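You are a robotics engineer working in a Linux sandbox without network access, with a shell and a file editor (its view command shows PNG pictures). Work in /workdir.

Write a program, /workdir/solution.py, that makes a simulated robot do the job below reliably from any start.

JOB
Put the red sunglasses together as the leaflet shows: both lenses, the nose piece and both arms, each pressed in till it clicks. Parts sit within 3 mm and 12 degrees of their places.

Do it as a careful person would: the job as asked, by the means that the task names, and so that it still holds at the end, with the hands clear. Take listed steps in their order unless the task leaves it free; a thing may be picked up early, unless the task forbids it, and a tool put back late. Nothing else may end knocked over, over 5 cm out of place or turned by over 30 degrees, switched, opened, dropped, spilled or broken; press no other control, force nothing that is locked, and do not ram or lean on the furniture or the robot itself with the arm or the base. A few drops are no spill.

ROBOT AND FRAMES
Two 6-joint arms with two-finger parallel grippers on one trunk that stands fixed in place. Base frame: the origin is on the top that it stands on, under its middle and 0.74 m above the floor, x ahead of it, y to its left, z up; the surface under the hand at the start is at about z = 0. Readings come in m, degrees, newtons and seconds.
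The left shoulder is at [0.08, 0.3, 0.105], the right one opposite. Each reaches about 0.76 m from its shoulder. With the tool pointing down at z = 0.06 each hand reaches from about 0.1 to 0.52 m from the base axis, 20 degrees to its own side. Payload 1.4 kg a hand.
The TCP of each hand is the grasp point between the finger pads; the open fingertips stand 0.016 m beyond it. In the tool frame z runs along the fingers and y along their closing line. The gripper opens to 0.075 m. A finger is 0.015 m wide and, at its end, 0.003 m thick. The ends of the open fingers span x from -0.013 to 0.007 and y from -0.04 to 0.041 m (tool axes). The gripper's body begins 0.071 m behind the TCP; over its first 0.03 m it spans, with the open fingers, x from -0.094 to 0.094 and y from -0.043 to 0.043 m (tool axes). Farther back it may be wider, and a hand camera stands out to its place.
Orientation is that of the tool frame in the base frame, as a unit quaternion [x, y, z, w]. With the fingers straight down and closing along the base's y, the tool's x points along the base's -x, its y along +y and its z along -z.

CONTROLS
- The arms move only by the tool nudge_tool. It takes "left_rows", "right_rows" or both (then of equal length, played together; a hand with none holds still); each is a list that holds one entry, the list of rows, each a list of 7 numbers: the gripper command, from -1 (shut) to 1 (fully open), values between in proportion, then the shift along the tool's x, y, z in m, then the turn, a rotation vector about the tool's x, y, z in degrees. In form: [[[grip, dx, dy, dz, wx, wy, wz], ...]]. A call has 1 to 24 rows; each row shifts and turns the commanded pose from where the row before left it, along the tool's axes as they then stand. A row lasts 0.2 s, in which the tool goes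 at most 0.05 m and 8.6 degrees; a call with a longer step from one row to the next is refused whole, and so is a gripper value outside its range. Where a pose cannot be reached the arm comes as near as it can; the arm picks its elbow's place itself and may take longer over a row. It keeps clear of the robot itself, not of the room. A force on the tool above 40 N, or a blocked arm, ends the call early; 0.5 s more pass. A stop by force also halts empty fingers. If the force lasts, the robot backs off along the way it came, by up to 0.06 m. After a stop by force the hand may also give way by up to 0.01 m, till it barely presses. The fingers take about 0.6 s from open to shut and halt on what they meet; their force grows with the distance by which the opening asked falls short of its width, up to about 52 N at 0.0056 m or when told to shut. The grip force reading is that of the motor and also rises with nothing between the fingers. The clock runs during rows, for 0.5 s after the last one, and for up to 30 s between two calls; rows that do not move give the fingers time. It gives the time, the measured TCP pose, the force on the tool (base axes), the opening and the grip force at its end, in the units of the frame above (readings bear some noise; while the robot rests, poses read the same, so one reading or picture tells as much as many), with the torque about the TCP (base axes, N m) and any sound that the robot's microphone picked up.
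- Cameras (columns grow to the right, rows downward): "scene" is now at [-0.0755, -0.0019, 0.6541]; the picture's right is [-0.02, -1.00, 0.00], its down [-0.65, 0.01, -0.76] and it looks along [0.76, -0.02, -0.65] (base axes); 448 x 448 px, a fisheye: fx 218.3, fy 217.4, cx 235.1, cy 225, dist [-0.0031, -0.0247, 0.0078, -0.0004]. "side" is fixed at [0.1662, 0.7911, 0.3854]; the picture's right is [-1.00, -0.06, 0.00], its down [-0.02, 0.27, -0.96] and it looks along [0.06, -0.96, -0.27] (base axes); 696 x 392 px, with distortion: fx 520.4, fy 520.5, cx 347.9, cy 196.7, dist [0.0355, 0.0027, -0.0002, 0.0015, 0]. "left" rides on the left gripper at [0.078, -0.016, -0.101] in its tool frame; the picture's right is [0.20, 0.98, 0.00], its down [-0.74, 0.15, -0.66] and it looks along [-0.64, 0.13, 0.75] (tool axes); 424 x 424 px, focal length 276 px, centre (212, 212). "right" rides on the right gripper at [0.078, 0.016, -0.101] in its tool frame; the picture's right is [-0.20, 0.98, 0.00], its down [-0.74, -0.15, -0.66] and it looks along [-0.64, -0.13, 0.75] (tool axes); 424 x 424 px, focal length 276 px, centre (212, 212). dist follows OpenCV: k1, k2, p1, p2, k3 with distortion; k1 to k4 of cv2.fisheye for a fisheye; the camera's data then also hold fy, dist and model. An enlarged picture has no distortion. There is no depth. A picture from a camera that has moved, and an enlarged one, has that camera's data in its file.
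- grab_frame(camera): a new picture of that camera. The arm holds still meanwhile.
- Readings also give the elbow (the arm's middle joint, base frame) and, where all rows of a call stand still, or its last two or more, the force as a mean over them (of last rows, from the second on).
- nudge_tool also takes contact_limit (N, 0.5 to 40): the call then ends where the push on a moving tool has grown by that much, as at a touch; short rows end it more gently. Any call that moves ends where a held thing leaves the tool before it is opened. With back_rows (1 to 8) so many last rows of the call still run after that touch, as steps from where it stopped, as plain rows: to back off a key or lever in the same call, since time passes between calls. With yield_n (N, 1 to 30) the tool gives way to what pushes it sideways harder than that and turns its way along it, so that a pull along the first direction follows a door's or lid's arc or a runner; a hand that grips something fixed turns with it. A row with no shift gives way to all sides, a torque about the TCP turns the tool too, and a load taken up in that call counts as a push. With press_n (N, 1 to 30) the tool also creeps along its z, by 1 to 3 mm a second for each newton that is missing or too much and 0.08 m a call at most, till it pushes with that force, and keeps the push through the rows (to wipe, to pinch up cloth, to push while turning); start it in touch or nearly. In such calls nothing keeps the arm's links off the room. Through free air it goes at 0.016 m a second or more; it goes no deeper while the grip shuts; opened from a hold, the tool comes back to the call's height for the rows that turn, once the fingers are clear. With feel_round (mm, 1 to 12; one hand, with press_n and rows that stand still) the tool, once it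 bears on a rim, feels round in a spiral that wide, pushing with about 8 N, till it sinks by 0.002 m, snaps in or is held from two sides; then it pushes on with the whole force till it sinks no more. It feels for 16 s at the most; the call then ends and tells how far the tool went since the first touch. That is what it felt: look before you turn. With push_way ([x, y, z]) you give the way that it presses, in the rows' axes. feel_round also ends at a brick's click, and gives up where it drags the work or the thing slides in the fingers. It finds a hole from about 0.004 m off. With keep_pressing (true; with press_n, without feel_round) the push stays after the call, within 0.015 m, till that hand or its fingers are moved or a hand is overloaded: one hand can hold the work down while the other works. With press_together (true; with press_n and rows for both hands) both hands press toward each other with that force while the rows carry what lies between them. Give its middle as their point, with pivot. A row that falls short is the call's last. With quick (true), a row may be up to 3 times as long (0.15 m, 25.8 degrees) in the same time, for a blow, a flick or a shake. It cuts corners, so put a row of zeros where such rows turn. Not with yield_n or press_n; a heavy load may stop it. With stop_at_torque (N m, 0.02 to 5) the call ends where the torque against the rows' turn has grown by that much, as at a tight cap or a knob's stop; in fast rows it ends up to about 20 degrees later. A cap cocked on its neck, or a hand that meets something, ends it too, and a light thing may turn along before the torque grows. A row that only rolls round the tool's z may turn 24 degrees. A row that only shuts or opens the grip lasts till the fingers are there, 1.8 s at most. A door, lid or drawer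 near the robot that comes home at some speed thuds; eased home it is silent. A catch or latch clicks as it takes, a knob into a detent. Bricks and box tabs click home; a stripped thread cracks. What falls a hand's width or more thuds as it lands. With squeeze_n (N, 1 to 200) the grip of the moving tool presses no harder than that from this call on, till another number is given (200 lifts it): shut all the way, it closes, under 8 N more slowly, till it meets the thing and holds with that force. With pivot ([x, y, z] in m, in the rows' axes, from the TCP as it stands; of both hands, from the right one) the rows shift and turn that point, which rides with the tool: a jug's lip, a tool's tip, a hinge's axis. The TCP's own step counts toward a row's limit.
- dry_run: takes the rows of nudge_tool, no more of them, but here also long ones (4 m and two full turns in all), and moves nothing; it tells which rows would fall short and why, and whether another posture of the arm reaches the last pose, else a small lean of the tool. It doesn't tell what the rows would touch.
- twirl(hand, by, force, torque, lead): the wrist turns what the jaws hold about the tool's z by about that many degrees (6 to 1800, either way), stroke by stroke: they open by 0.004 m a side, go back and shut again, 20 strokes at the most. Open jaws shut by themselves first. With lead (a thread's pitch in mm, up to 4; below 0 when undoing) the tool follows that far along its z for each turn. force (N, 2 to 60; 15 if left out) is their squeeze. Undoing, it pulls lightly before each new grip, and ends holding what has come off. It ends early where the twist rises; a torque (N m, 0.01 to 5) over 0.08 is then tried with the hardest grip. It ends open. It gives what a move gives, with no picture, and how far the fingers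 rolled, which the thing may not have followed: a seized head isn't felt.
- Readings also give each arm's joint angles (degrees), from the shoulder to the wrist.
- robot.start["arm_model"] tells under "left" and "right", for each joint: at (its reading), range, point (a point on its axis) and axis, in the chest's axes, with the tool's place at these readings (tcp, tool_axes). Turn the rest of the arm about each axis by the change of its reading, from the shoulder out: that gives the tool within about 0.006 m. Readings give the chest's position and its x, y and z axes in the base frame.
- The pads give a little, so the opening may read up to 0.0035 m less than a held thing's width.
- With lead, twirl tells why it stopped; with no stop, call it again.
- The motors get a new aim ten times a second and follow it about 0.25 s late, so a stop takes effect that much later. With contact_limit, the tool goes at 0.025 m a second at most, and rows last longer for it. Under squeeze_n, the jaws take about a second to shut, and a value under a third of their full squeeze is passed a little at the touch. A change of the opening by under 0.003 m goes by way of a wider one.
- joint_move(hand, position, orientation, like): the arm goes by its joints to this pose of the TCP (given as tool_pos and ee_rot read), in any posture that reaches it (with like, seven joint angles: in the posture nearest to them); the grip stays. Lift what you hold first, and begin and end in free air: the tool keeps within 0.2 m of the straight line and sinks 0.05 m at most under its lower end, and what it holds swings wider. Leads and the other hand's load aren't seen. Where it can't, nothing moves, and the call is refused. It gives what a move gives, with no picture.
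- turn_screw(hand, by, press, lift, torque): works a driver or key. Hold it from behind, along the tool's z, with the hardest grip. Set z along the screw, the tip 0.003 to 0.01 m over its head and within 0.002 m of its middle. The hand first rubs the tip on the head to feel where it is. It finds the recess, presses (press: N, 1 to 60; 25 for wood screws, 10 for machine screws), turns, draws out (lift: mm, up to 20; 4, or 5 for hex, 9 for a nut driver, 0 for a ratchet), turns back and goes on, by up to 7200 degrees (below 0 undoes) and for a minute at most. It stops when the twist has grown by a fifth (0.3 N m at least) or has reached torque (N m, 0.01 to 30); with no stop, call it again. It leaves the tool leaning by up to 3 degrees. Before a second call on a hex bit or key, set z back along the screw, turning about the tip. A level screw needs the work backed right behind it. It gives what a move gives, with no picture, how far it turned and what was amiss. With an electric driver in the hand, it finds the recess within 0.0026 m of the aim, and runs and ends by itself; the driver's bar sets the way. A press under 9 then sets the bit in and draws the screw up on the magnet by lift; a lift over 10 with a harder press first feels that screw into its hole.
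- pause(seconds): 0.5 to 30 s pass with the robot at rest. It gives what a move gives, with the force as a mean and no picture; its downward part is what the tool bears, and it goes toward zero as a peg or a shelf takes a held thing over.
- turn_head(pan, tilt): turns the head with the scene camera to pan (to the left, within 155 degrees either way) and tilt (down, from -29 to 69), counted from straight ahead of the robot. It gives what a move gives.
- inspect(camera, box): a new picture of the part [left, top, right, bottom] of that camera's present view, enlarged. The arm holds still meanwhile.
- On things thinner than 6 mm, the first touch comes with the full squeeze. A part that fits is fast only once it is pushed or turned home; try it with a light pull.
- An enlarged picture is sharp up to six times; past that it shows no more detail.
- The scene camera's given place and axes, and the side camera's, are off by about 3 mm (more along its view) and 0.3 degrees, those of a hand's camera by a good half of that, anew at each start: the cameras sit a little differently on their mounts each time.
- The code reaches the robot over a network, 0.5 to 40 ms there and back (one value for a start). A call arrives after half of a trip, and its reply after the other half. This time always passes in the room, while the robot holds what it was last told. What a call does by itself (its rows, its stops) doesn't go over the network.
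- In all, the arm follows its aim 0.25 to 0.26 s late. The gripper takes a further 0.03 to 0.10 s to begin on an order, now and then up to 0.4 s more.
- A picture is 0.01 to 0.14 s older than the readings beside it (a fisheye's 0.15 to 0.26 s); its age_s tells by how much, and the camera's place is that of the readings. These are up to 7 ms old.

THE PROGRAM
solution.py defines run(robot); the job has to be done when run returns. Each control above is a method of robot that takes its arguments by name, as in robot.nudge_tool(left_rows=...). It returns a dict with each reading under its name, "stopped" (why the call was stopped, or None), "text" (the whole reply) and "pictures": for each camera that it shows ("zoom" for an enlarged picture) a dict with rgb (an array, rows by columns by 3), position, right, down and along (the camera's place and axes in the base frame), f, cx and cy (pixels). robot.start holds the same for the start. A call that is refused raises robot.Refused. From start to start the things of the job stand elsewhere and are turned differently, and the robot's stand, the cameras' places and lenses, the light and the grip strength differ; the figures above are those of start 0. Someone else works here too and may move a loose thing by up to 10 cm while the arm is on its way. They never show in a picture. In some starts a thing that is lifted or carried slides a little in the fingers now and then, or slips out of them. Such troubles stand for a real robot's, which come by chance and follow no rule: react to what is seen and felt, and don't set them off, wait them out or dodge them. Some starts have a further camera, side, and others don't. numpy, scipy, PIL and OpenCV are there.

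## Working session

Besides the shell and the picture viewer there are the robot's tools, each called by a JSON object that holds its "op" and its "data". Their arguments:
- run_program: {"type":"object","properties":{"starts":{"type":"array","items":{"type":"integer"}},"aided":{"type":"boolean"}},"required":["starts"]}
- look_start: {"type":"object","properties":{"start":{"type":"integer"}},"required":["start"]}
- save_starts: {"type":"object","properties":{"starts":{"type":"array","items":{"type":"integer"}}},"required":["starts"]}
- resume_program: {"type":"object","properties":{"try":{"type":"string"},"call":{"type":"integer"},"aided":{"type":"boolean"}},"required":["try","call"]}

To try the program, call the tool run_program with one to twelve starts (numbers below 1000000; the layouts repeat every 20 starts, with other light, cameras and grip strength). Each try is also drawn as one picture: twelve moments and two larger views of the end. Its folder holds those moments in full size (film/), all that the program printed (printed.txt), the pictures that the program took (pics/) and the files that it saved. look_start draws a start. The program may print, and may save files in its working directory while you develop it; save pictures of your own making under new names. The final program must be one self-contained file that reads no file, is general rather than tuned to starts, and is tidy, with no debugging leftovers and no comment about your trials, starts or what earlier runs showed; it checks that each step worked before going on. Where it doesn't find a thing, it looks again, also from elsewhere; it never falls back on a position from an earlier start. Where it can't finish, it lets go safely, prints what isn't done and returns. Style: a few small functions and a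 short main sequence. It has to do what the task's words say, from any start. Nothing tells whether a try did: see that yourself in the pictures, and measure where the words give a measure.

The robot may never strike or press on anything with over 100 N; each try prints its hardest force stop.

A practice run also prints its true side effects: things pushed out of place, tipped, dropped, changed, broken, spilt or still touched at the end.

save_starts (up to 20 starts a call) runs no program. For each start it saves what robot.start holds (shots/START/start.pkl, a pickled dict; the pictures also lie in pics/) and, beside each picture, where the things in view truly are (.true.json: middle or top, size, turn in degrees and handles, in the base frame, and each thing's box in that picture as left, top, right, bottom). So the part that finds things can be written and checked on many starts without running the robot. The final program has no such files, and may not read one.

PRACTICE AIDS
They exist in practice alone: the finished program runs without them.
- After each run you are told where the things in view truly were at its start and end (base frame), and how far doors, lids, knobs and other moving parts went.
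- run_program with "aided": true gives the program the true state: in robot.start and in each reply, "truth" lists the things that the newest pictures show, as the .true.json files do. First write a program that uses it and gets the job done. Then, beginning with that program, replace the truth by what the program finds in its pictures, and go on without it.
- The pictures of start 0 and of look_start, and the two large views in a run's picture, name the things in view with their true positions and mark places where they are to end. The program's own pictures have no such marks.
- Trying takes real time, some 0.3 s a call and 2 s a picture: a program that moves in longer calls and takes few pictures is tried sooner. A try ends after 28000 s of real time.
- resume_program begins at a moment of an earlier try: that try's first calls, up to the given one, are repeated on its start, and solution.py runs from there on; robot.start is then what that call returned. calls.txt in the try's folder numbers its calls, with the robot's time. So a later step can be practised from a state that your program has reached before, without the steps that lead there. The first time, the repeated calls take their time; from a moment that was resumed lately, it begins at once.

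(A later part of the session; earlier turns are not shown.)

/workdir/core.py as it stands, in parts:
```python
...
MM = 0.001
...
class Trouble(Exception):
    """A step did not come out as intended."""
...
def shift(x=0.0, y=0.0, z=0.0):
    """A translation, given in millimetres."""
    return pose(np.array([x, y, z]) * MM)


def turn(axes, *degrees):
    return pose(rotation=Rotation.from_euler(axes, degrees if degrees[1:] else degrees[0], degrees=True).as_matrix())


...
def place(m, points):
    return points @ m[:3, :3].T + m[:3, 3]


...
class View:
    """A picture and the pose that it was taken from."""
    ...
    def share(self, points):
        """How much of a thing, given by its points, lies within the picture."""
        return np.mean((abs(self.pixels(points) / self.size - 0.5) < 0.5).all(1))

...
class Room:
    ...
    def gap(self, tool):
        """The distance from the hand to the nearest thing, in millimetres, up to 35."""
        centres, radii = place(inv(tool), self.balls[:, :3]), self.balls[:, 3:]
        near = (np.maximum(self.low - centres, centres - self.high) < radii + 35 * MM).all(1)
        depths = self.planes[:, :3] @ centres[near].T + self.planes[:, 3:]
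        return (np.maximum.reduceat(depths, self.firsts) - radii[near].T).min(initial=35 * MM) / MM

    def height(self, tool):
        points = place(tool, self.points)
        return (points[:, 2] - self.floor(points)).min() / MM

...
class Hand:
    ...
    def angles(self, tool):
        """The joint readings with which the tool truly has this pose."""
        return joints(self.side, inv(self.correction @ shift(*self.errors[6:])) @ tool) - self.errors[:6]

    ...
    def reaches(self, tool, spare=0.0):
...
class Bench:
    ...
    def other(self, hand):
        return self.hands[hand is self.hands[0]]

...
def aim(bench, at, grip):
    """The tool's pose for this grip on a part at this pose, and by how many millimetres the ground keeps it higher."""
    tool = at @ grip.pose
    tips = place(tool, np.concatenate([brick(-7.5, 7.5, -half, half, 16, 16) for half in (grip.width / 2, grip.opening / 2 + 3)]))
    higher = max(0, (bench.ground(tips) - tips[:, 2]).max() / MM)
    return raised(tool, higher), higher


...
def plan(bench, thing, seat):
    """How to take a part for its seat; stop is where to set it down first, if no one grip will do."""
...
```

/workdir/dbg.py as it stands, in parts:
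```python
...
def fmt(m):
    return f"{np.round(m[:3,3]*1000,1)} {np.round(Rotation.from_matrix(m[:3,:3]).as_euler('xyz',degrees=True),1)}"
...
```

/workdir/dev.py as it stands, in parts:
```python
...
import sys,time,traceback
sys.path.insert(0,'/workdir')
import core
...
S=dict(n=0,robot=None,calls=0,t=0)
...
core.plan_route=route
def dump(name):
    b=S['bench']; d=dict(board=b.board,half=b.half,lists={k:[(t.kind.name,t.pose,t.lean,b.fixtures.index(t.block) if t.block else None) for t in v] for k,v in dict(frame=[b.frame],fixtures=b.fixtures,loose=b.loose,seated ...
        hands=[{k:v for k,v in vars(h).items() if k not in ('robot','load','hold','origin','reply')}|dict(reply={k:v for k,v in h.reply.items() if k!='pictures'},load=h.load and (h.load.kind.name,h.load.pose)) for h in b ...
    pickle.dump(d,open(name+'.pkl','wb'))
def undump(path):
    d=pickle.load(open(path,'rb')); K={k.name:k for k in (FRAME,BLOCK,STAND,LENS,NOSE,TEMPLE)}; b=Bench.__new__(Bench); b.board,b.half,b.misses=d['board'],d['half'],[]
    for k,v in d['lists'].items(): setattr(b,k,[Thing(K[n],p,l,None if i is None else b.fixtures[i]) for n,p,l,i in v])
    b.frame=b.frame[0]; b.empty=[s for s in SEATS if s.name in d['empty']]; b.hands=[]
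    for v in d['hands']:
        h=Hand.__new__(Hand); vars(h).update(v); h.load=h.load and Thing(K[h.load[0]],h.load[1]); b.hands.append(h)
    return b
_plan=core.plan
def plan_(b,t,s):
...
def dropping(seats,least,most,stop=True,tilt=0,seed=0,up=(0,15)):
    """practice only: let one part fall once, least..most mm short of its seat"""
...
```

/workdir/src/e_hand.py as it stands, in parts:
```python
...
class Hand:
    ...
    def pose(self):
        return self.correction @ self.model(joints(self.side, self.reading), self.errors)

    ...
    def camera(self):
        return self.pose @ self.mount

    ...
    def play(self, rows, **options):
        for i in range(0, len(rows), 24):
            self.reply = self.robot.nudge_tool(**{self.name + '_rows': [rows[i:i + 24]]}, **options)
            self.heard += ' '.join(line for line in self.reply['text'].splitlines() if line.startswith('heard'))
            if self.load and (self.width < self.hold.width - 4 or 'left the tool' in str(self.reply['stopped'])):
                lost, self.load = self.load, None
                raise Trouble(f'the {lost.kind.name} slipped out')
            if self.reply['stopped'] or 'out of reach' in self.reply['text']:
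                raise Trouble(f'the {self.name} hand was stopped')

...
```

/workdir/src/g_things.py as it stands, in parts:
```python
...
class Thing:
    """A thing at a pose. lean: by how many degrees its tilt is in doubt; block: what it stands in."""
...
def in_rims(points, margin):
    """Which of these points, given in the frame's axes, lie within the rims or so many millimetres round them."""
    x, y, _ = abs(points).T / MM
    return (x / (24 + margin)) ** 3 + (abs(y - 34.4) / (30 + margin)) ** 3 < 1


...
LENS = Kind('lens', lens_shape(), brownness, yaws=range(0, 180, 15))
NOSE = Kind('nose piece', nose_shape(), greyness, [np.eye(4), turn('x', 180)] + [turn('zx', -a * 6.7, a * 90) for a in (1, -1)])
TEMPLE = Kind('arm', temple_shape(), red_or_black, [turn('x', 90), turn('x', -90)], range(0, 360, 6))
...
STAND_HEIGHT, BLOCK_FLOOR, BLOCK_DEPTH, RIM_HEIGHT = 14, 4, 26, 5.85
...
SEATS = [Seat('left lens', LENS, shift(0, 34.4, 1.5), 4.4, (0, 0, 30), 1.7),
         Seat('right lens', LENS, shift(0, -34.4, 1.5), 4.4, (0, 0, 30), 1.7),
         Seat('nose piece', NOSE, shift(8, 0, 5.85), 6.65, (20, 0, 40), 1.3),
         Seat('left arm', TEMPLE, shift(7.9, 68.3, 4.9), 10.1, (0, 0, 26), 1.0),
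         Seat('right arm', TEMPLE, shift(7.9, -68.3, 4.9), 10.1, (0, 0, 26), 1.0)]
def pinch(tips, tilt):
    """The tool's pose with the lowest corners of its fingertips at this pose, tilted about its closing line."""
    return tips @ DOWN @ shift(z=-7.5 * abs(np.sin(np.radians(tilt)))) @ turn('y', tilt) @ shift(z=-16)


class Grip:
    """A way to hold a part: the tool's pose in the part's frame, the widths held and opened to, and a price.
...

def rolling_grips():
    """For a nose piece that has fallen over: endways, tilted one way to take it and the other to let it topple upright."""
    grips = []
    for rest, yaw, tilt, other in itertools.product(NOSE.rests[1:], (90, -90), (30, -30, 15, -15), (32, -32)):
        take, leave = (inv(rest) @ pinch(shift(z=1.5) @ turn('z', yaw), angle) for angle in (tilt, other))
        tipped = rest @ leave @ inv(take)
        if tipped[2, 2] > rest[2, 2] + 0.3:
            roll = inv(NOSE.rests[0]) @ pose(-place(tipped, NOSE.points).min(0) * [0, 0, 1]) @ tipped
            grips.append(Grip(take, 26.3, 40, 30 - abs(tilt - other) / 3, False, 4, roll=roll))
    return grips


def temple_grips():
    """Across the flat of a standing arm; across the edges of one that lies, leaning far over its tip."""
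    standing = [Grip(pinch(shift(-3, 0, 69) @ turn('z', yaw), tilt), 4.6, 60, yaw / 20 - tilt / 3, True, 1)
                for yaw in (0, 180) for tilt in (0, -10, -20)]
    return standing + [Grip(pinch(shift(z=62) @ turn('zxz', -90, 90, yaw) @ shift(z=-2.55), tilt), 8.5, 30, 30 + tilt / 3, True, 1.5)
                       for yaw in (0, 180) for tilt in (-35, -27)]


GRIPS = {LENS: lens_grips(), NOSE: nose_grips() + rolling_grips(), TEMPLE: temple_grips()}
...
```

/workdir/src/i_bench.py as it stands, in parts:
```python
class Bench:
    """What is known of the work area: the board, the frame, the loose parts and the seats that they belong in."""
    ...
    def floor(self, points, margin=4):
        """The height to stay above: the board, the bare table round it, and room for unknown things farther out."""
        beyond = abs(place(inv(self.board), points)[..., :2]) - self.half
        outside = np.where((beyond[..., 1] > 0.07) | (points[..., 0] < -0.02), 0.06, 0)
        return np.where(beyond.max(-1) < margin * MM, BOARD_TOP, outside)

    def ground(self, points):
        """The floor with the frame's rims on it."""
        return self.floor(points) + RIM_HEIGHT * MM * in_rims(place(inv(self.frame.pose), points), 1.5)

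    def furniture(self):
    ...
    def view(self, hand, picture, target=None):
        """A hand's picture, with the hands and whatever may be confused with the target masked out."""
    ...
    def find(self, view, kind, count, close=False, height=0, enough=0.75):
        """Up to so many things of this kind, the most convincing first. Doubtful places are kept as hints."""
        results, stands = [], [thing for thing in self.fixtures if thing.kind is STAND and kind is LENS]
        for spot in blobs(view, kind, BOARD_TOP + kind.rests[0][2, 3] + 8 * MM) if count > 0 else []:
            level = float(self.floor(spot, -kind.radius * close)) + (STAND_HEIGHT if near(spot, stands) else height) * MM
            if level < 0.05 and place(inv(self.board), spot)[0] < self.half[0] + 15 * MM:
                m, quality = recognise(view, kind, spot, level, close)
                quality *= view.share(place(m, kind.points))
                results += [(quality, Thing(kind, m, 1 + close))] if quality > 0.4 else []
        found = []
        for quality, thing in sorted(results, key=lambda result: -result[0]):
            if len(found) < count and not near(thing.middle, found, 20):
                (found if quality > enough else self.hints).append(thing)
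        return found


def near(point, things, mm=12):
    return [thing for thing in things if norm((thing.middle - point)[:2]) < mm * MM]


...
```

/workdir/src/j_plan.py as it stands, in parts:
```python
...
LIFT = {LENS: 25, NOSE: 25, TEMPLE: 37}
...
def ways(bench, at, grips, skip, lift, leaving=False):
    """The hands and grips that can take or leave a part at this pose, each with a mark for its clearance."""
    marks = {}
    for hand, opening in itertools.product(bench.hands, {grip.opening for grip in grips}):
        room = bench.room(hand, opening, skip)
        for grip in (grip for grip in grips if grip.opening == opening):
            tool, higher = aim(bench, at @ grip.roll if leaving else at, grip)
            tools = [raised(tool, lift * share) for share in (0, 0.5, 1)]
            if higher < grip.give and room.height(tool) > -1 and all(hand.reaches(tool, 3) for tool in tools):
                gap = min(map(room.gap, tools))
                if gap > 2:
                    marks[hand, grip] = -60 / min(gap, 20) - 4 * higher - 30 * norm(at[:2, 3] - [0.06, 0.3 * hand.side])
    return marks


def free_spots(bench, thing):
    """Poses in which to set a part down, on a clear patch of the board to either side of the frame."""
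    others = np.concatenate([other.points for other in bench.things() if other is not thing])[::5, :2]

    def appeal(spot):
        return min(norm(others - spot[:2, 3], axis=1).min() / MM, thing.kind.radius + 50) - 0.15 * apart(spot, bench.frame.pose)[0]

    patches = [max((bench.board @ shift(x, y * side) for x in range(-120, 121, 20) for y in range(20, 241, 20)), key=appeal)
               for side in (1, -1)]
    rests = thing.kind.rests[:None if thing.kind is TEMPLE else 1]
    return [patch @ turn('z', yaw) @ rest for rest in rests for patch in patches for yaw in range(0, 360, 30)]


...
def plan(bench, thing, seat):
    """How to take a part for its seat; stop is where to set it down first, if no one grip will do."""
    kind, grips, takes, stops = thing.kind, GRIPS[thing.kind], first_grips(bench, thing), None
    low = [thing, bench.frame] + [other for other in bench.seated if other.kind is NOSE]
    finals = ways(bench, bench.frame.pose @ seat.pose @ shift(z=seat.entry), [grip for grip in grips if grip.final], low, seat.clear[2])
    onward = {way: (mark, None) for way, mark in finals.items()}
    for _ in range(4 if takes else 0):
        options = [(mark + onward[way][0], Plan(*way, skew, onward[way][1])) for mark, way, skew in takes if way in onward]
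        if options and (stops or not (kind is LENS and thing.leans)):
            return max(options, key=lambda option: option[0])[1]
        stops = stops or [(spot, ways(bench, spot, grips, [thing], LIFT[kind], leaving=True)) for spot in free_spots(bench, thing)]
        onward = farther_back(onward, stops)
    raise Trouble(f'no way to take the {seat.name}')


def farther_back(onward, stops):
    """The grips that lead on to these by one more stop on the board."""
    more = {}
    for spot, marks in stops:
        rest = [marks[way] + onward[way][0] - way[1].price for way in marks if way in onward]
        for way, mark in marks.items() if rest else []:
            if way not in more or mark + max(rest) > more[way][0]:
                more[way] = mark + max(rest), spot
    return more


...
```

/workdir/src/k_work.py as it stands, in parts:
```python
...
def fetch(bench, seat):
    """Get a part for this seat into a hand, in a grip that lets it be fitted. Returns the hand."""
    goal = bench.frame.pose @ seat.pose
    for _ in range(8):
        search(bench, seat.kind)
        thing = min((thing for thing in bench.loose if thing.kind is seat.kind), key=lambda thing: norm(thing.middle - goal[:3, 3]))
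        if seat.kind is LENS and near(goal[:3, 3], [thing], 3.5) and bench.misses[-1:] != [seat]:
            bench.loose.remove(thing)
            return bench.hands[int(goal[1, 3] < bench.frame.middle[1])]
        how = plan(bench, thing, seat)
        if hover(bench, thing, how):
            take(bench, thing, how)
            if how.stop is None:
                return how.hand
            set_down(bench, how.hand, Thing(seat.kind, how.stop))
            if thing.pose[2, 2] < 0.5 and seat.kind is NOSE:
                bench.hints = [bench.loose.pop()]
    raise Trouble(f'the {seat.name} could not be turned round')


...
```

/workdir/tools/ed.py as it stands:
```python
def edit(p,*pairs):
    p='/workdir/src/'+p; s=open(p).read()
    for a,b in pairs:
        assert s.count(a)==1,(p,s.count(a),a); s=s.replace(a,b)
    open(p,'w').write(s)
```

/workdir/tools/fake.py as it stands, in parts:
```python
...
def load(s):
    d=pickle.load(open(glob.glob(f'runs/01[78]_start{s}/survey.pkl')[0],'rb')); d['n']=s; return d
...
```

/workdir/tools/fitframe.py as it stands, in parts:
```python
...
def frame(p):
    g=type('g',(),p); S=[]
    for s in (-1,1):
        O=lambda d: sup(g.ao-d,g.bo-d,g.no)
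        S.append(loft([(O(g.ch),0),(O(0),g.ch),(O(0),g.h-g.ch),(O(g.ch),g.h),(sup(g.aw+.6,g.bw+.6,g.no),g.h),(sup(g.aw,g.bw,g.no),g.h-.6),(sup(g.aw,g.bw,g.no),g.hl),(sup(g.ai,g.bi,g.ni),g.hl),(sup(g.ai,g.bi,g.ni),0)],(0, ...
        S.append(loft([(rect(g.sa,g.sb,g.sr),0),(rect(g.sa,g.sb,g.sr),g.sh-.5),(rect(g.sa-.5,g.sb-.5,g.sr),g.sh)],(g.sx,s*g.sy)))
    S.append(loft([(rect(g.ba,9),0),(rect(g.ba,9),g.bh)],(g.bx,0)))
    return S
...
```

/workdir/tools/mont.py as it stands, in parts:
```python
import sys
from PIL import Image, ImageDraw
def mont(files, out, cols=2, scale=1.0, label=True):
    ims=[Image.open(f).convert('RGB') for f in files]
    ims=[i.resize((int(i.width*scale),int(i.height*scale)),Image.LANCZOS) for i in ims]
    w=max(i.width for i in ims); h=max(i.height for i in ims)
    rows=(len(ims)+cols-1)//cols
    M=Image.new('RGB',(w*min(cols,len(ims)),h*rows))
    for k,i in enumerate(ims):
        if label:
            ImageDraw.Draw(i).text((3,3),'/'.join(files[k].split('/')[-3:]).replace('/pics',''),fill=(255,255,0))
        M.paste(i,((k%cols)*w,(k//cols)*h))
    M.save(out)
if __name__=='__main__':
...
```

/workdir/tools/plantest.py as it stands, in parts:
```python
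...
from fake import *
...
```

```bash
cd /workdir && cat > /tmp/e.py <<'EOF'
import sys; sys.path.insert(0,'tools')
from ed import edit
edit('e_hand.py',('''            if self.load and (self.width < self.hold.width - 4 or 'left the tool' in str(self.reply['stopped'])):
                lost, self.load = self.load, None
                raise Trouble(f'the {lost.kind.name} slipped out')
            if self.reply['stopped'] or 'out of reach' in self.reply['text']:
''','''            emptied = 'left the tool' in str(self.reply['stopped'])
            if self.load and (emptied or self.width < self.hold.width - 4):
                lost, self.load = self.load, None
                raise Trouble(f'the {lost.kind.name} slipped out')
            if (self.reply['stopped'] and not emptied) or 'out of reach' in self.reply['text']:
'''))
edit('g_things.py',("    x, y, _ = abs(points).T / MM\n","    x, y = abs(points[..., 0]) / MM, abs(points[..., 1]) / MM\n"))
edit('i_bench.py',('''    def ground(self, points):
        """The floor with the frame's rims on it."""
        return self.floor(points) + RIM_HEIGHT * MM * in_rims(place(inv(self.frame.pose), points), 1.5)
''','''    def ground(self, points, margin=1.5, rims=RIM_HEIGHT):
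        """The floor with the frame's rims on it."""
        return self.floor(points, 2.5 * margin) + rims * MM * in_rims(place(inv(self.frame.pose), points), margin)

    def bedded(self, view, kind, m):
        """This pose, moved along the line of sight till the thing rests on the ground, unless it seems to lie on something else."""
        points, drops = place(m, kind.points), np.arange(-10, 7, 0.5)
        ray = points.mean(0) - view.camera[:3, 3]
        steps = drops[:, None] * MM * ray / abs(ray[2])
        gaps = [(points + step)[:, 2] - self.ground(points + step, -1.5, 4.5) for step in steps]
        return pose(steps[np.argmin(np.minimum(abs(np.min(gaps, 1)) / MM, 1.5) + 0.1 * abs(drops))]) @ m
'''),('''                quality *= view.share(place(m, kind.points))
''','''                m, quality = self.bedded(view, kind, m) if close else m, quality * view.share(place(m, kind.points))
'''))
edit('k_work.py',("near(goal[:3, 3], [thing], 3.5)","near(goal[:3, 3], [thing], 4)"))
edit('../dev.py',("def dump(name):","def dump(name,**extra):"),("    pickle.dump(d,open(name+'.pkl','wb'))","    pickle.dump(d|dict(extra=extra),open(name+'.pkl','wb'))"),
("b.frame=b.frame[0];","b.extra=d.get('extra'); b.frame=b.frame[0];"),
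("_plan=core.plan",'''_view=Bench.view; PICS={}
def view_(b,h,p,t=None): PICS[h.name]=p; return _view(b,h,p,t)
Bench.view=view_
_sl=core.sight_load
def sl(b,h,reach,*a):
    before=h.load.pose; r=_sl(b,h,reach,*a); dump(f"load_{h.load.kind.name[:4]}_{S['n']:03d}",pics=dict(PICS),hand=h.name,before=before,hold=h.hold.pose,reach=reach); return r
core.sight_load=sl
_plan=core.plan'''))
EOF
python3 /tmp/e.py && sh tools/build.sh && cat > solution.py <<'EOF'
import sys; sys.path.insert(0,'/workdir')
from dev import dropping
run=dropping(['nose piece'],0,60,tilt=15,up=(-8,5))
EOF
python3 -c "import solution" && python3 tools/plantest.py 3 && python3 - <<'EOF'
import sys; sys.path.insert(0,'/workdir')
from dev import *
b=undump('/workdir/runs/035_start61/noroute.pkl'); h=b.hands[1]
v=View(h.picture,h.camera)
for d in (-3,0,3,14): print(fmt(b.bedded(v,LENS,b.frame.pose@shift(0,-34.4,d))))
# plans for fallen noses
import time
for rest in NOSE.rests[1:]:
  for yaw in (0,100,200):
    t=Thing(NOSE,b.frame.pose@shift(60,-20)@turn('z',yaw)@rest); b.loose=[x for x in b.loose if x.kind is not NOSE]+[t]; t0=time.time()
    try: p=plan(b,t,SEATS[2]); print(yaw,p.hand.name,GRIPS[NOSE].index(p.grip),fmt(p.stop),fmt(p.grip.roll),round(time.time()-t0))
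    except Trouble: print(yaw,'none')
EOF
```

```text
3 l g1 s0  (0s) | r g0 s0  (0s) | l g3 s0  (0s) | l g0 s0  (0s) | r g1 s0  (0s)
[280.1 -65.   12.6] [ 0.   0.2 -0.1]
[280.3 -63.4  12.6] [ 0.   0.2 -0.1]
[280.6 -61.8  12.6] [ 0.   0.2 -0.1]
[280.8 -61.   22.1] [ 0.   0.2 -0.1]
0 left 25 [372.3 -42.2   8. ] [  0.   0. 150.] [ 0.  -7.5 13.6] [-118.    0.    0.] 2
100 left 25 [372.3 -42.2   8. ] [  0.   0. 150.] [ 0.  -7.5 13.6] [-118.    0.    0.] 2
200 left 21 [385. -50.   8.] [  0.   0. -30.] [ 0.   8.  13.3] [118.   0.  -0.] 2
0 none
100 none
200 left 28 [385. -50.   8.] [  0.   0. -30.] [-0.1  4.4  2.3] [27.8  3.1 -5.9] 2
0 left 34 [372.3 -42.2   8. ] [  0.   0. 150.] [-0.  -4.   2.5] [-27.8   3.1   5.9] 2
100 left 34 [372.3 -42.2   8. ] [  0.   0. 150.] [-0.  -4.   2.5] [-27.8   3.1   5.9] 2
200 none
```

```bash
cd /workdir && cat > /tmp/t.py <<'EOF'
import sys; sys.path.insert(0,'/workdir')
from dev import *
b=undump('/workdir/runs/035_start61/noroute.pkl')
rest=NOSE.rests[2]
G=[g for g in GRIPS[NOSE][20:] if (rest@g.pose)[2,2]<-.7]
print(len(G))
for yaw in range(0,360,45):
    t=Thing(NOSE,b.frame.pose@shift(60,-20)@turn('z',yaw)@rest); b.loose=[x for x in b.loose if x.kind is not NOSE]+[t]
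    for g in G:
      s=''
      for h in b.hands:
        room=b.room(h,g.opening,[t]); tool,hi=aim(b,t.pose,g)
        s+=f" | {h.name[0]} hi{hi:.1f} h{room.height(tool):.0f} gap{room.gap(tool):.0f} {h.reaches(tool,3)} {np.round(h.angles(tool))[2:]}"
      if abs((t.pose@g.pose)[2,2])<.9: print(yaw,GRIPS[NOSE].index(g),round(np.degrees(np.arcsin((t.pose@g.pose)[2,0]))),s)
EOF
python3 /tmp/t.py
```

```text
4
0 28 -30  | l hi0.0 h1 gap-10 False [  0. 132.  18. 152.] | r hi0.0 h1 gap4 True [109.  42.  25.  52.]
0 30 30  | l hi0.0 h1 gap-28 False [  0. 127.  16. -24.] | r hi0.0 h1 gap-28 False [ 122.   36.   28. -115.]
45 28 -30  | l hi0.0 h1 gap22 False [   0.  136.   -1. -172.] | r hi0.0 h1 gap22 True [ 88.  73.  30. 104.]
45 30 30  | l hi0.0 h1 gap2 False [  0. 130.  -1.   7.] | r hi0.0 h1 gap2 True [ 84.  74.  28. -64.]
90 28 -30  | l hi0.0 h1 gap35 False [  28.  109.  -20. -135.] | r hi0.0 h1 gap35 False [ 67.  99.  18. 149.]
90 30 30  | l hi0.0 h1 gap27 False [  0. 125. -18.  40.] | r hi0.0 h1 gap27 False [ 31. 111.  15. -27.]
135 28 -30  | l hi0.0 h1 gap25 True [ 71.  68. -29. -87.] | r hi0.0 h1 gap25 False [  58.  107.   -1. -176.]
135 30 30  | l hi0.0 h1 gap25 True [ 71.  67. -28.  81.] | r hi0.0 h1 gap25 False [  0. 136.  -0.   4.]
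180 28 -30  | l hi0.0 h1 gap11 True [ 96.  35. -19. -36.] | r hi0.0 h1 gap-1 False [  70.   95.  -19. -140.]
180 30 30  | l hi0.0 h1 gap-4 False [115.  25. -22. 136.] | r hi0.0 h1 gap-4 False [ 44. 103. -16.  34.]
225 28 -30  | l hi0.0 h1 gap31 True [103.  25.   5.  10.] | r hi0.0 h1 gap31 True [ 92.  67. -28. -94.]
225 30 30  | l hi0.0 h1 gap3 False [ 127.   10.    6. -169.] | r hi0.0 h1 gap3 True [ 91.  67. -27.  74.]
270 28 -30  | l hi0.0 h1 gap25 True [91. 42. 26. 57.] | r hi0.0 h1 gap25 True [112.  37. -20. -43.]
270 30 30  | l hi0.0 h1 gap4 False [ 105.   35.   29. -113.] | r hi0.0 h1 gap4 False [128.  31. -23. 126.]
315 28 -30  | l hi0.0 h1 gap20 True [ 61.  79.  31. 108.] | r hi0.0 h1 gap20 True [119.  27.   3.   4.]
315 30 30  | l hi0.0 h1 gap11 True [ 52.  82.  29. -62.] | r hi0.0 h1 gap11 False [ 142.   15.    4. -175.]
```

```bash
cd /workdir && cat > /tmp/e.py <<'EOF'
import sys; sys.path.insert(0,'tools')
from ed import edit
s=open('src/g_things.py').read(); a=s.index('def rolling_grips'); b=s.index('def temple_grips')
edit('g_things.py',(s[a:b],'''def rolling_grips():
    """Endways, for a nose piece that has fallen over: upright to turn it round, or tilted one way to take it and the
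    other way to let it topple onto its next face."""
    grips = []
    for rest, yaw, tilt in itertools.product(NOSE.rests[1:], (90, -90), (0, 30, -30)):
        take, leave = (inv(rest) @ pinch(shift(z=1.5) @ turn('z', yaw), angle) for angle in (tilt, -1.07 * tilt))
        tipped = rest @ leave @ inv(take)
        lands = max(NOSE.rests, key=lambda other: other[2, :3] @ tipped[2, :3])
        if lands[2, 2] >= rest[2, 2]:
            roll = inv(lands) @ pose(-place(tipped, NOSE.points).min(0) * [0, 0, 1]) @ tipped
            grips.append(Grip(take, 26.3, 40, 10, False, 4, roll=roll))
    return grips


'''))
edit('j_plan.py',("rests = thing.kind.rests[:None if thing.kind is TEMPLE else 1]","rests = thing.kind.rests[:1 if thing.pose[2, 2] > 0.5 else None]"),
("    for _ in range(4 if takes else 0):","    for _ in range(5 if takes else 0):"),
('''        stops = stops or [(spot, ways(bench, spot, grips, [thing], LIFT[kind], leaving=True)) for spot in free_spots(bench, thing)]
''','''        stops = stops or [(spot, *(ways(bench, spot, grips, [thing], LIFT[kind], leaving) for leaving in (True, False)))
                          for spot in free_spots(bench, thing)]
'''),
('''    for spot, marks in stops:
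        rest = [marks[way] + onward[way][0] - way[1].price for way in marks if way in onward]
        for way, mark in marks.items() if rest else []:
''','''    for spot, leaves, takes in stops:
        rest = [takes[way] + onward[way][0] - way[1].price for way in takes if way in onward]
        for way, mark in leaves.items() if rest else []:
'''),
('''    marks = {}
    for hand, opening''','''    marks, grips = {}, [grip for grip in grips if (at @ (grip.roll if leaving else np.eye(4)) @ grip.pose)[2, 2] < -0.4]
    for hand, opening'''))
EOF
python3 /tmp/e.py && sh tools/build.sh && python3 -c "import solution" && cat > /tmp/t.py <<'EOF'
import sys; sys.path.insert(0,'/workdir')
from dev import *
b=undump('/workdir/runs/035_start61/noroute.pkl')
for rest in NOSE.rests[1:]:
  for yaw in (0,100,200):
    t=Thing(NOSE,b.frame.pose@shift(60,-20)@turn('z',yaw)@rest); t0=time.time(); s=''
    for i in range(6):
      b.loose=[x for x in b.loose if x.kind is not NOSE]+[t]
      try: p=plan(b,t,SEATS[2])
      except Trouble: s+=' none'; break
      s+=f" | {p.hand.name[0]} g{GRIPS[NOSE].index(p.grip)}"
      if p.stop is None: break
      t=Thing(NOSE,p.stop); s+=f" {t.pose[2,2]:.0f}"
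    print(yaw,s,round(time.time()-t0))
EOF
python3 /tmp/t.py
```

```text
0  | l g25 0 | r g33 1 | l g0 12
100  | r g25 0 | l g33 1 | r g0 12
200  | l g22 0 | r g27 1 | l g0 12
0  | l g28 0 | r g29 1 | r g0 12
100  | r g28 0 | r g27 1 | l g0 13
200  | l g27 1 | r g0 6
0  | l g33 1 | r g0 7
100  | l g33 1 | r g0 7
200  | r g30 0 | r g33 1 | l g0 13
```

{"op": "run_program", "data": {"starts": [61,62,63,64,65,68,69,72,73,75]}}

```text
start 61: the program ran to its end; ended at 302 s after 237 calls; force stops 0; side effects: none; picture: runs/037_start61/film.png
truly, at the start (base frame, m): dark lens middle [0.244, 0.12, 0.024], turned -90.0 degrees; sunglasses arm middle [0.347, 0.112, 0.08], turned -90.0 degrees; dark lens middle [0.244, -0.18, 0.024], turned -90.0 degrees; sunglasses arm middle [0.347, -0.168, 0.08], turned -90.0 degrees; nose piece middle [0.334, 0.031, 0.015], turned 95.0 degrees; green work board middle [0.334, -0.03, 0.019], turned -90.0 degrees; sunglasses frame middle [0.274, -0.03, 0.016], turned -90.0 degrees; leaflet middle [0.618, -0.068, 0.133], turned -90.0 degrees; folded grey t-shirt middle [0.15, 0.648, 0.029], turned -89.0 degrees
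truly, at the end (base frame, m): dark lens middle [0.273, 0.005, 0.012], turned -89.0 degrees; sunglasses arm middle [0.347, 0.112, 0.08], turned -90.0 degrees; dark lens middle [0.273, -0.064, 0.012], turned -90.0 degrees; sunglasses arm middle [0.347, -0.168, 0.08], turned -90.0 degrees; nose piece middle [0.274, -0.03, 0.021], turned -90.0 degrees; green work board middle [0.334, -0.03, 0.019], turned -90.0 degrees; leaflet middle [0.618, -0.068, 0.133], turned -90.0 degrees; sunglasses frame middle [0.273, -0.03, 0.016], turned -90.0 degrees
Setback: the nose piece is not where it was.
Setback: no clear way for the right hand.
calls 237 t 301.8 cpu 39

start 62: the program ran to its end; ended at 793 s after 564 calls; force stops 0; side effects: none; picture: runs/037_start62/film.png
truly, at the start (base frame, m): dark lens middle [0.194, 0.07, 0.024], turned -90.0 degrees; sunglasses arm middle [0.297, 0.062, 0.08], turned -90.0 degrees; dark lens middle [0.194, -0.23, 0.024], turned -90.0 degrees; sunglasses arm middle [0.297, -0.218, 0.08], turned -90.0 degrees; nose piece middle [0.305, -0.306, 0.015], turned -146.0 degrees; green work board middle [0.284, -0.08, 0.019], turned -90.0 degrees; leaflet middle [0.57, -0.064, 0.133], turned -92.0 degrees; sunglasses frame middle [0.224, -0.08, 0.016], turned -90.0 degrees; folded grey t-shirt middle [0.1, 0.598, 0.029], turned -89.0 degrees; folded grey t-shirt middle [0.107, 0.601, 0.009], turned -91.0 degrees
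truly, at the end (base frame, m): dark lens middle [0.224, -0.046, 0.012], turned -88.0 degrees; sunglasses arm middle [0.297, 0.062, 0.08], turned -90.0 degrees; dark lens middle [0.224, -0.115, 0.012], turned -89.0 degrees; sunglasses arm middle [0.297, -0.218, 0.08], turned -90.0 degrees; nose piece middle [0.225, -0.081, 0.021], turned -90.0 degrees; green work board middle [0.284, -0.08, 0.019], turned -90.0 degrees; leaflet middle [0.57, -0.064, 0.133], turned -92.0 degrees; sunglasses frame middle [0.224, -0.081, 0.016], turned -90.0 degrees; folded grey t-shirt middle [0.1, 0.598, 0.029], turned -89.0 degrees
Setback: the lens slipped out.
Setback: no lens is to be seen.
Setback: the frame is not where it was.
Setback: no lens is to be seen.
DROPPED nose piece [ 2.55  3.98 37.84] [ 9.1  7.6 -3.7]
calls 564 t 793.5 cpu 136

start 63: the program ran to its end; ended at 1836 s after 854 calls; force stops 0; side effects: none; picture: runs/037_start63/film.png
truly, at the start (base frame, m): dark lens middle [0.244, 0.22, 0.024], turned -90.0 degrees; sunglasses arm middle [0.347, 0.212, 0.08], turned -90.0 degrees; dark lens middle [0.244, -0.08, 0.024], turned -90.0 degrees; sunglasses arm middle [0.347, -0.068, 0.08], turned -90.0 degrees; nose piece middle [0.064, 0.056, 0.007], turned -128.0 degrees; green work board middle [0.334, 0.07, 0.019], turned -90.0 degrees; sunglasses frame middle [0.274, 0.07, 0.016], turned -90.0 degrees; leaflet middle [0.635, 0.065, 0.133], turned -89.0 degrees
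truly, at the end (base frame, m): dark lens middle [0.274, 0.104, 0.012], turned -90.0 degrees; sunglasses arm middle [0.347, 0.212, 0.08], turned -90.0 degrees; dark lens middle [0.274, 0.035, 0.012], turned -91.0 degrees; sunglasses arm middle [0.347, -0.068, 0.08], turned -90.0 degrees; nose piece middle [0.037, 0.034, 0.007], turned -90.0 degrees; green work board middle [0.334, 0.07, 0.019], turned -90.0 degrees; sunglasses frame middle [0.274, 0.069, 0.016], turned -90.0 degrees; leaflet middle [0.635, 0.065, 0.133], turned -89.0 degrees
Setback: no nose piece is to be seen.
Setback: no nose piece is to be seen.
Setback: no nose piece is to be seen.
Setback: no nose piece is to be seen.
Setback: no way to take the nose piece.
Not fitted: nose piece, left arm, right arm
calls 854 t 1835.5 cpu 675

start 64: the program ran to its end; ended at 242 s after 200 calls; force stops 0; side effects: none; picture: runs/037_start64/film.png
truly, at the start (base frame, m): dark lens middle [0.244, 0.22, 0.024], turned -90.0 degrees; sunglasses arm middle [0.347, 0.212, 0.08], turned -90.0 degrees; dark lens middle [0.244, -0.08, 0.024], turned -90.0 degrees; sunglasses arm middle [0.347, -0.068, 0.08], turned -90.0 degrees; nose piece middle [0.39, -0.159, 0.015], turned -42.0 degrees; green work board middle [0.334, 0.07, 0.019], turned -90.0 degrees; sunglasses frame middle [0.274, 0.07, 0.016], turned -90.0 degrees; leaflet middle [0.631, 0.044, 0.133], turned -88.0 degrees
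truly, at the end (base frame, m): dark lens middle [0.274, 0.104, 0.012], turned -89.0 degrees; sunglasses arm middle [0.347, 0.212, 0.08], turned -90.0 degrees; dark lens middle [0.274, 0.035, 0.012], turned -90.0 degrees; sunglasses arm middle [0.347, -0.068, 0.08], turned -90.0 degrees; nose piece middle [0.275, 0.07, 0.021], turned -89.0 degrees; green work board middle [0.334, 0.07, 0.019], turned -90.0 degrees; sunglasses frame middle [0.274, 0.07, 0.016], turned -90.0 degrees; leaflet middle [0.631, 0.044, 0.133], turned -88.0 degrees
DROPPED nose piece [ 17.99 -34.11  45.93] [ 3.7  0.3 -7.9]
calls 200 t 241.9 cpu 34

start 65: the program ran to its end; ended at 438 s after 320 calls; force stops 0; side effects: none; picture: runs/037_start65/film.png
truly, at the start (base frame, m): dark lens middle [0.244, 0.17, 0.024], turned -90.0 degrees; sunglasses arm middle [0.347, 0.162, 0.08], turned -90.0 degrees; dark lens middle [0.244, -0.13, 0.024], turned -90.0 degrees; sunglasses arm middle [0.347, -0.118, 0.08], turned -90.0 degrees; nose piece middle [0.414, 0.052, 0.015], turned 126.0 degrees; leaflet middle [0.627, 0.129, 0.133], turned -92.0 degrees; green work board middle [0.334, 0.02, 0.019], turned -90.0 degrees; sunglasses frame middle [0.274, 0.02, 0.016], turned -90.0 degrees
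truly, at the end (base frame, m): dark lens middle [0.274, 0.054, 0.012], turned -91.0 degrees; sunglasses arm middle [0.347, 0.162, 0.08], turned -90.0 degrees; dark lens middle [0.274, -0.015, 0.012], turned -89.0 degrees; sunglasses arm middle [0.347, -0.118, 0.08], turned -90.0 degrees; nose piece middle [0.304, 0.011, 0.018], turned -142.0 degrees; leaflet middle [0.627, 0.129, 0.133], turned -92.0 degrees; green work board middle [0.334, 0.02, 0.019], turned -90.0 degrees; sunglasses frame middle [0.274, 0.02, 0.016], turned -90.0 degrees
Setback: no way to take the nose piece.
Setback: no way to take the nose piece.
Setback: no way to take the nose piece.
Setback: no way to take the nose piece.
Setback: no way to take the nose piece.
Not fitted: nose piece, left arm, right arm
calls 320 t 438.3 cpu 126

start 68: the program ran to its end; ended at 311 s after 240 calls; force stops 0; side effects: none; picture: runs/037_start68/film.png
truly, at the start (base frame, m): dark lens middle [0.194, 0.12, 0.024], turned -90.0 degrees; sunglasses arm middle [0.297, 0.112, 0.08], turned -90.0 degrees; dark lens middle [0.194, -0.18, 0.024], turned -90.0 degrees; sunglasses arm middle [0.297, -0.168, 0.08], turned -90.0 degrees; nose piece middle [0.14, 0.156, 0.015], turned 101.0 degrees; leaflet middle [0.571, 0.095, 0.133], turned -89.0 degrees; green work board middle [0.284, -0.03, 0.019], turned -90.0 degrees; sunglasses frame middle [0.224, -0.03, 0.016], turned -90.0 degrees
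truly, at the end (base frame, m): dark lens middle [0.224, 0.005, 0.012], turned -91.0 degrees; sunglasses arm middle [0.297, 0.112, 0.08], turned -90.0 degrees; dark lens middle [0.224, -0.064, 0.012], turned -89.0 degrees; sunglasses arm middle [0.297, -0.168, 0.08], turned -90.0 degrees; nose piece middle [0.225, -0.03, 0.021], turned -90.0 degrees; leaflet middle [0.571, 0.095, 0.133], turned -89.0 degrees; green work board middle [0.284, -0.03, 0.019], turned -90.0 degrees; sunglasses frame middle [0.224, -0.03, 0.016], turned -90.0 degrees
DROPPED nose piece [-29.52  54.3   37.02] [-5.  -2.2  6.6]
Setback: the nose piece is not where it was.
Setback: the right hand was stopped.
calls 240 t 311.4 cpu 43

start 69: the program ran to its end; ended at 400 s after 297 calls; force stops 0; side effects: none; picture: runs/037_start69/film.png
truly, at the start (base frame, m): dark lens middle [0.194, 0.17, 0.024], turned -90.0 degrees; sunglasses arm middle [0.297, 0.162, 0.08], turned -90.0 degrees; dark lens middle [0.194, -0.13, 0.024], turned -90.0 degrees; sunglasses arm middle [0.297, -0.118, 0.08], turned -90.0 degrees; nose piece middle [0.346, 0.186, 0.015], turned -154.0 degrees; leaflet middle [0.58, -0.068, 0.133], turned -89.0 degrees; green work board middle [0.284, 0.02, 0.019], turned -90.0 degrees; sunglasses frame middle [0.224, 0.02, 0.016], turned -90.0 degrees
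truly, at the end (base frame, m): dark lens middle [0.223, 0.054, 0.012], turned -90.0 degrees; sunglasses arm middle [0.297, 0.162, 0.08], turned -90.0 degrees; dark lens middle [0.223, -0.015, 0.012], turned -90.0 degrees; sunglasses arm middle [0.297, -0.118, 0.08], turned -90.0 degrees; nose piece middle [0.224, 0.02, 0.021], turned -91.0 degrees; leaflet middle [0.58, -0.068, 0.133], turned -89.0 degrees; green work board middle [0.284, 0.02, 0.019], turned -90.0 degrees; sunglasses frame middle [0.223, 0.02, 0.016], turned -90.0 degrees
DROPPED nose piece [11.5  -0.97 45.98] [-7.8  7.8  8.9]
calls 297 t 399.6 cpu 62

start 72: the program ran to its end; ended at 420 s after 297 calls; force stops 0; side effects: none; picture: runs/037_start72/film.png
truly, at the start (base frame, m): dark lens middle [0.244, 0.07, 0.024], turned -90.0 degrees; sunglasses arm middle [0.347, 0.062, 0.08], turned -90.0 degrees; dark lens middle [0.244, -0.23, 0.024], turned -90.0 degrees; sunglasses arm middle [0.347, -0.218, 0.08], turned -90.0 degrees; nose piece middle [0.448, -0.239, 0.015], turned -12.0 degrees; green work board middle [0.334, -0.08, 0.019], turned -90.0 degrees; sunglasses frame middle [0.274, -0.08, 0.016], turned -90.0 degrees; leaflet middle [0.629, -0.041, 0.133], turned -89.0 degrees; folded grey t-shirt middle [0.15, 0.598, 0.029], turned -89.0 degrees; folded grey t-shirt middle [0.157, 0.601, 0.009], turned -91.0 degrees
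truly, at the end (base frame, m): dark lens middle [0.274, -0.046, 0.012], turned -90.0 degrees; sunglasses arm middle [0.347, 0.062, 0.08], turned -90.0 degrees; dark lens middle [0.274, -0.115, 0.012], turned 90.0 degrees; sunglasses arm middle [0.347, -0.218, 0.08], turned -90.0 degrees; nose piece middle [0.275, -0.08, 0.021], turned -91.0 degrees; green work board middle [0.334, -0.08, 0.019], turned -90.0 degrees; sunglasses frame middle [0.274, -0.08, 0.016], turned -90.0 degrees; leaflet middle [0.629, -0.041, 0.133], turned -89.0 degrees; folded grey t-shirt middle [0.15, 0.598, 0.029], turned -89.0 degrees; folded grey t-shirt middle [0.157, 0.601, 0.009], turned -91.0 degrees
DROPPED nose piece [ 7.12 -8.09 37.05] [  0.6  14.4 -11.6]
calls 297 t 419.6 cpu 92

start 73: the program ran to its end; ended at 619 s after 426 calls; force stops 0; side effects: none; picture: runs/037_start73/film.png
truly, at the start (base frame, m): dark lens middle [0.244, 0.12, 0.024], turned -90.0 degrees; sunglasses arm middle [0.347, 0.112, 0.08], turned -90.0 degrees; dark lens middle [0.244, -0.18, 0.024], turned -90.0 degrees; sunglasses arm middle [0.347, -0.168, 0.08], turned -90.0 degrees; nose piece middle [0.283, 0.208, 0.015], turned -69.0 degrees; green work board middle [0.334, -0.03, 0.019], turned -90.0 degrees; sunglasses frame middle [0.274, -0.03, 0.016], turned -90.0 degrees; leaflet middle [0.626, -0.067, 0.133], turned -91.0 degrees; folded grey t-shirt middle [0.15, 0.648, 0.029], turned -89.0 degrees
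truly, at the end (base frame, m): dark lens middle [0.274, 0.004, 0.012], turned -89.0 degrees; sunglasses arm middle [0.347, 0.112, 0.08], turned -90.0 degrees; dark lens middle [0.274, -0.065, 0.012], turned -90.0 degrees; sunglasses arm middle [0.347, -0.168, 0.08], turned -90.0 degrees; nose piece middle [0.261, -0.005, 0.021], turned -27.0 degrees; green work board middle [0.334, -0.03, 0.019], turned -90.0 degrees; leaflet middle [0.626, -0.067, 0.133], turned -91.0 degrees; sunglasses frame middle [0.274, -0.03, 0.016], turned -90.0 degrees
Setback: the nose piece is not where it was.
Setback: the nose piece is not where it was.
Setback: the nose piece is not where it was.
Setback: the nose piece is not where it was.
Setback: the nose piece is not where it was.
Not fitted: nose piece, left arm, right arm
calls 426 t 619.1 cpu 141

start 75: the program ran to its end; ended at 205 s after 170 calls; force stops 0; side effects: none; picture: runs/037_start75/film.png
truly, at the start (base frame, m): dark lens middle [0.244, 0.17, 0.024], turned -90.0 degrees; sunglasses arm middle [0.347, 0.162, 0.08], turned -90.0 degrees; dark lens middle [0.244, -0.13, 0.024], turned -90.0 degrees; sunglasses arm middle [0.347, -0.118, 0.08], turned -90.0 degrees; nose piece middle [0.329, -0.011, 0.015], turned -35.0 degrees; green work board middle [0.334, 0.02, 0.019], turned -90.0 degrees; sunglasses frame middle [0.274, 0.02, 0.016], turned -90.0 degrees; leaflet middle [0.626, 0.05, 0.133], turned -92.0 degrees
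truly, at the end (base frame, m): dark lens middle [0.272, 0.054, 0.012], turned -89.0 degrees; sunglasses arm middle [0.347, 0.162, 0.08], turned -90.0 degrees; dark lens middle [0.272, -0.015, 0.012], turned -90.0 degrees; sunglasses arm middle [0.347, -0.118, 0.08], turned -90.0 degrees; nose piece middle [0.273, 0.02, 0.021], turned -90.0 degrees; green work board middle [0.334, 0.02, 0.019], turned -90.0 degrees; sunglasses frame middle [0.272, 0.02, 0.016], turned -90.0 degrees; leaflet middle [0.626, 0.05, 0.133], turned -92.0 degrees
Setback: no clear way for the left hand.
calls 170 t 204.7 cpu 23
```

```bash
cd /workdir; awk '/fit_part  nose/{f=1} f' runs/037_start63/log.txt | grep -v "_frame" | cut -c1-220 | head -24; echo; awk '/slipped/{f=1} f' runs/037_start62/log.txt | grep -v "_frame\|_thing\|_load" | cut -c1-250 | head -24
```

```text
[112 t136] fit_part  nose piece
[112 t136] plan right grip 0 skew 30 at [67.4 50.5  0. ] [ -0.1   0.  -37.4] stop False
[112 t136] hover 
[115 t142] go_and_watch right [126.7 -35.   65.2] [179.7  24.6 -45.3]
   083_thing r q0.80 [-1.17  0.97  3.55] [ 0.6  0.1 -0.6]
   084_thing r q0.89 [-4.12  1.06  0.7 ] [-0.6  0.4  0.8]
   085_thing r q0.93 [-0.82 -0.56  0.38] [0.2 0.3 0.2]
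   086_thing r q0.93 [ 0.16  0.23 -0.08] [-0.1 -0.1 -0.1]
   087_thing r q0.94 [ 0.67  0.29 -0.27] [-0.1 -0.  -0.2]
   take failed: width 0.2 want 13.2
Setback: the nose piece was not caught.
[138 t162] back_off 
[150] survey frame [271.  69.   8.] -0; arm [351. -70.  12.] -0; arm [351. 210.  12.] 1 hints [('nose piece', array([ 63., 375.,   7.])), ('nose piece', array([243., 223.,  15.]))]
[150 t174] fit_part  nose piece
[153 t182] go_and_watch left [255.9 260.4  85.6] [180.   -9.5  44.8]
   088_close nose piece q0.28 [237.4 213.4  18. ] [-109.3   18.  -108. ]
[154 t182] look_closely 
[156 t195] go_and_watch left [185.3 182.4  51.7] [ 180.    25.4 -150.2]
   089_close nose piece q0.38 [241.8 219.7   9.9] [-2.  20.5 30.8]
[157 t195] look_closely 
[161 t206] go_and_watch left [351.5 109.5  46. ] [-179.8   25.3  134.8]
[162 t206] look_closely 
[164 t212] go_and_watch left [295.1  95.8  78.7] [-179.7  -10.1   30. ]
[166 t212] look_closely 

Setback: the lens slipped out.
[90 t109] back_off 
[104] survey frame [223. -85.   8.] -0; arm [304.  56.  12.] 0; arm [ 303. -226.   12.] -1; nose piece [ 307. -318.    8.] -58 hints []
[104 t118] fit_part  right lens
[106 t126] go_and_watch right [ 368.3 -144.9   60.6] [179.9  10.  -74.8]
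   030_close lens q0.10 [457.3 -51.2   5.4] [13.5  6.9 15.2]
[107 t126] look_closely nose piece [ 307.2 -318.     8. ] [ -0.    0.  -57.5]
[109 t129] go_and_watch right [ 266.  -124.6   62.4] [179.9  10.1 -29.7]
   033_close lens q0.61 [ 218.7 -166.9   13.2] [  0.5 -21.   96.5]
   034_close lens q0.72 [ 227.7 -122.5   11.6] [-5.8 -9.8  9.6]
[111 t129] look_closely nose piece [ 307.2 -318.     8. ] [ -0.    0.  -57.5]
[112 t131] go_and_watch right [ 256.7 -152.7   88. ] [-179.9   -9.9  -29.7]
   037_close lens q0.88 [ 221.6 -165.7   18.4] [  0.5 -24.3  96.1]
[114 t131] look_closely nose piece [ 307.2 -318.     8. ] [ -0.    0.  -57.5]
[115 t137] go_and_watch right [ 157.7 -115.3   55.1] [ 179.8   25.  -179.9]
   040_close lens q0.55 [ 239.8 -175.9   14.6] [-18.5   2.4 109.8]
   041_close lens q0.64 [467.2 -92.9   3.5] [ 0.  14.  -0.1]
[117 t137] look_closely nose piece [ 307.2 -318.     8. ] [ -0.    0.  -57.5]
[118 t140] go_and_watch right [ 174.6 -132.    68.4] [-179.9   10.4  150.1]
   044_close lens q0.38 [ 221.6 -174.1   11.9] [ -1.1 -15.1  97. ]
[120 t140] look_closely nose piece [ 307.2 -318.     8. ] [ -0.    0.  -57.5]
[124 t149] go_and_watch right [ 192.6 -232.8   50.6] [ 179.8   24.9 -104.9]
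   047_close lens q0.50 [ 175.5 -253.1   25.1] [  3.2  10.6 151.7]
   048_close lens q0.52 [ 218.9 -158.1   13.7] [16.  -1.8 -5.3]
```

```bash
cd /workdir/runs/037_start63 && ls pics | grep png | sed -n '/^13[0-9]/p;/^14[0-9]/p' | tr '\n' ' '; grep -n "" calls.txt | sed -n '128,140p' | tr '\n' ' '; cd /workdir/runs; python3 ../tools/mont.py /tmp/m.png 4 0.8 037_start63/083_thing.jpg 037_start63/085_thing.jpg 037_start63/087_thing.jpg $(ls 037_start63/pics/14*_zoom.png | sed -n 2p) 037_start62/033_close.jpg 037_start62/034_close.jpg 037_start62/037_close.jpg 037_start62/044_close.jpg
```

```text
137_zoom.png 142_zoom.png 147_zoom.png 128:128 154.9 s nudge_tool 129:129 155.6 s nudge_tool 130:130 155.6 s inspect 131:131 156.4 s nudge_tool 132:132 157.1 s nudge_tool 133:133 157.1 s inspect 134:134 157.9 s nudge_tool 135:135 158.6 s nudge_tool 136:136 159.4 s nudge_tool 137:137 160.1 s nudge_tool 138:138 162.2 s nudge_tool 139:139 164.0 s nudge_tool 140:140 166.9 s nudge_tool 
```

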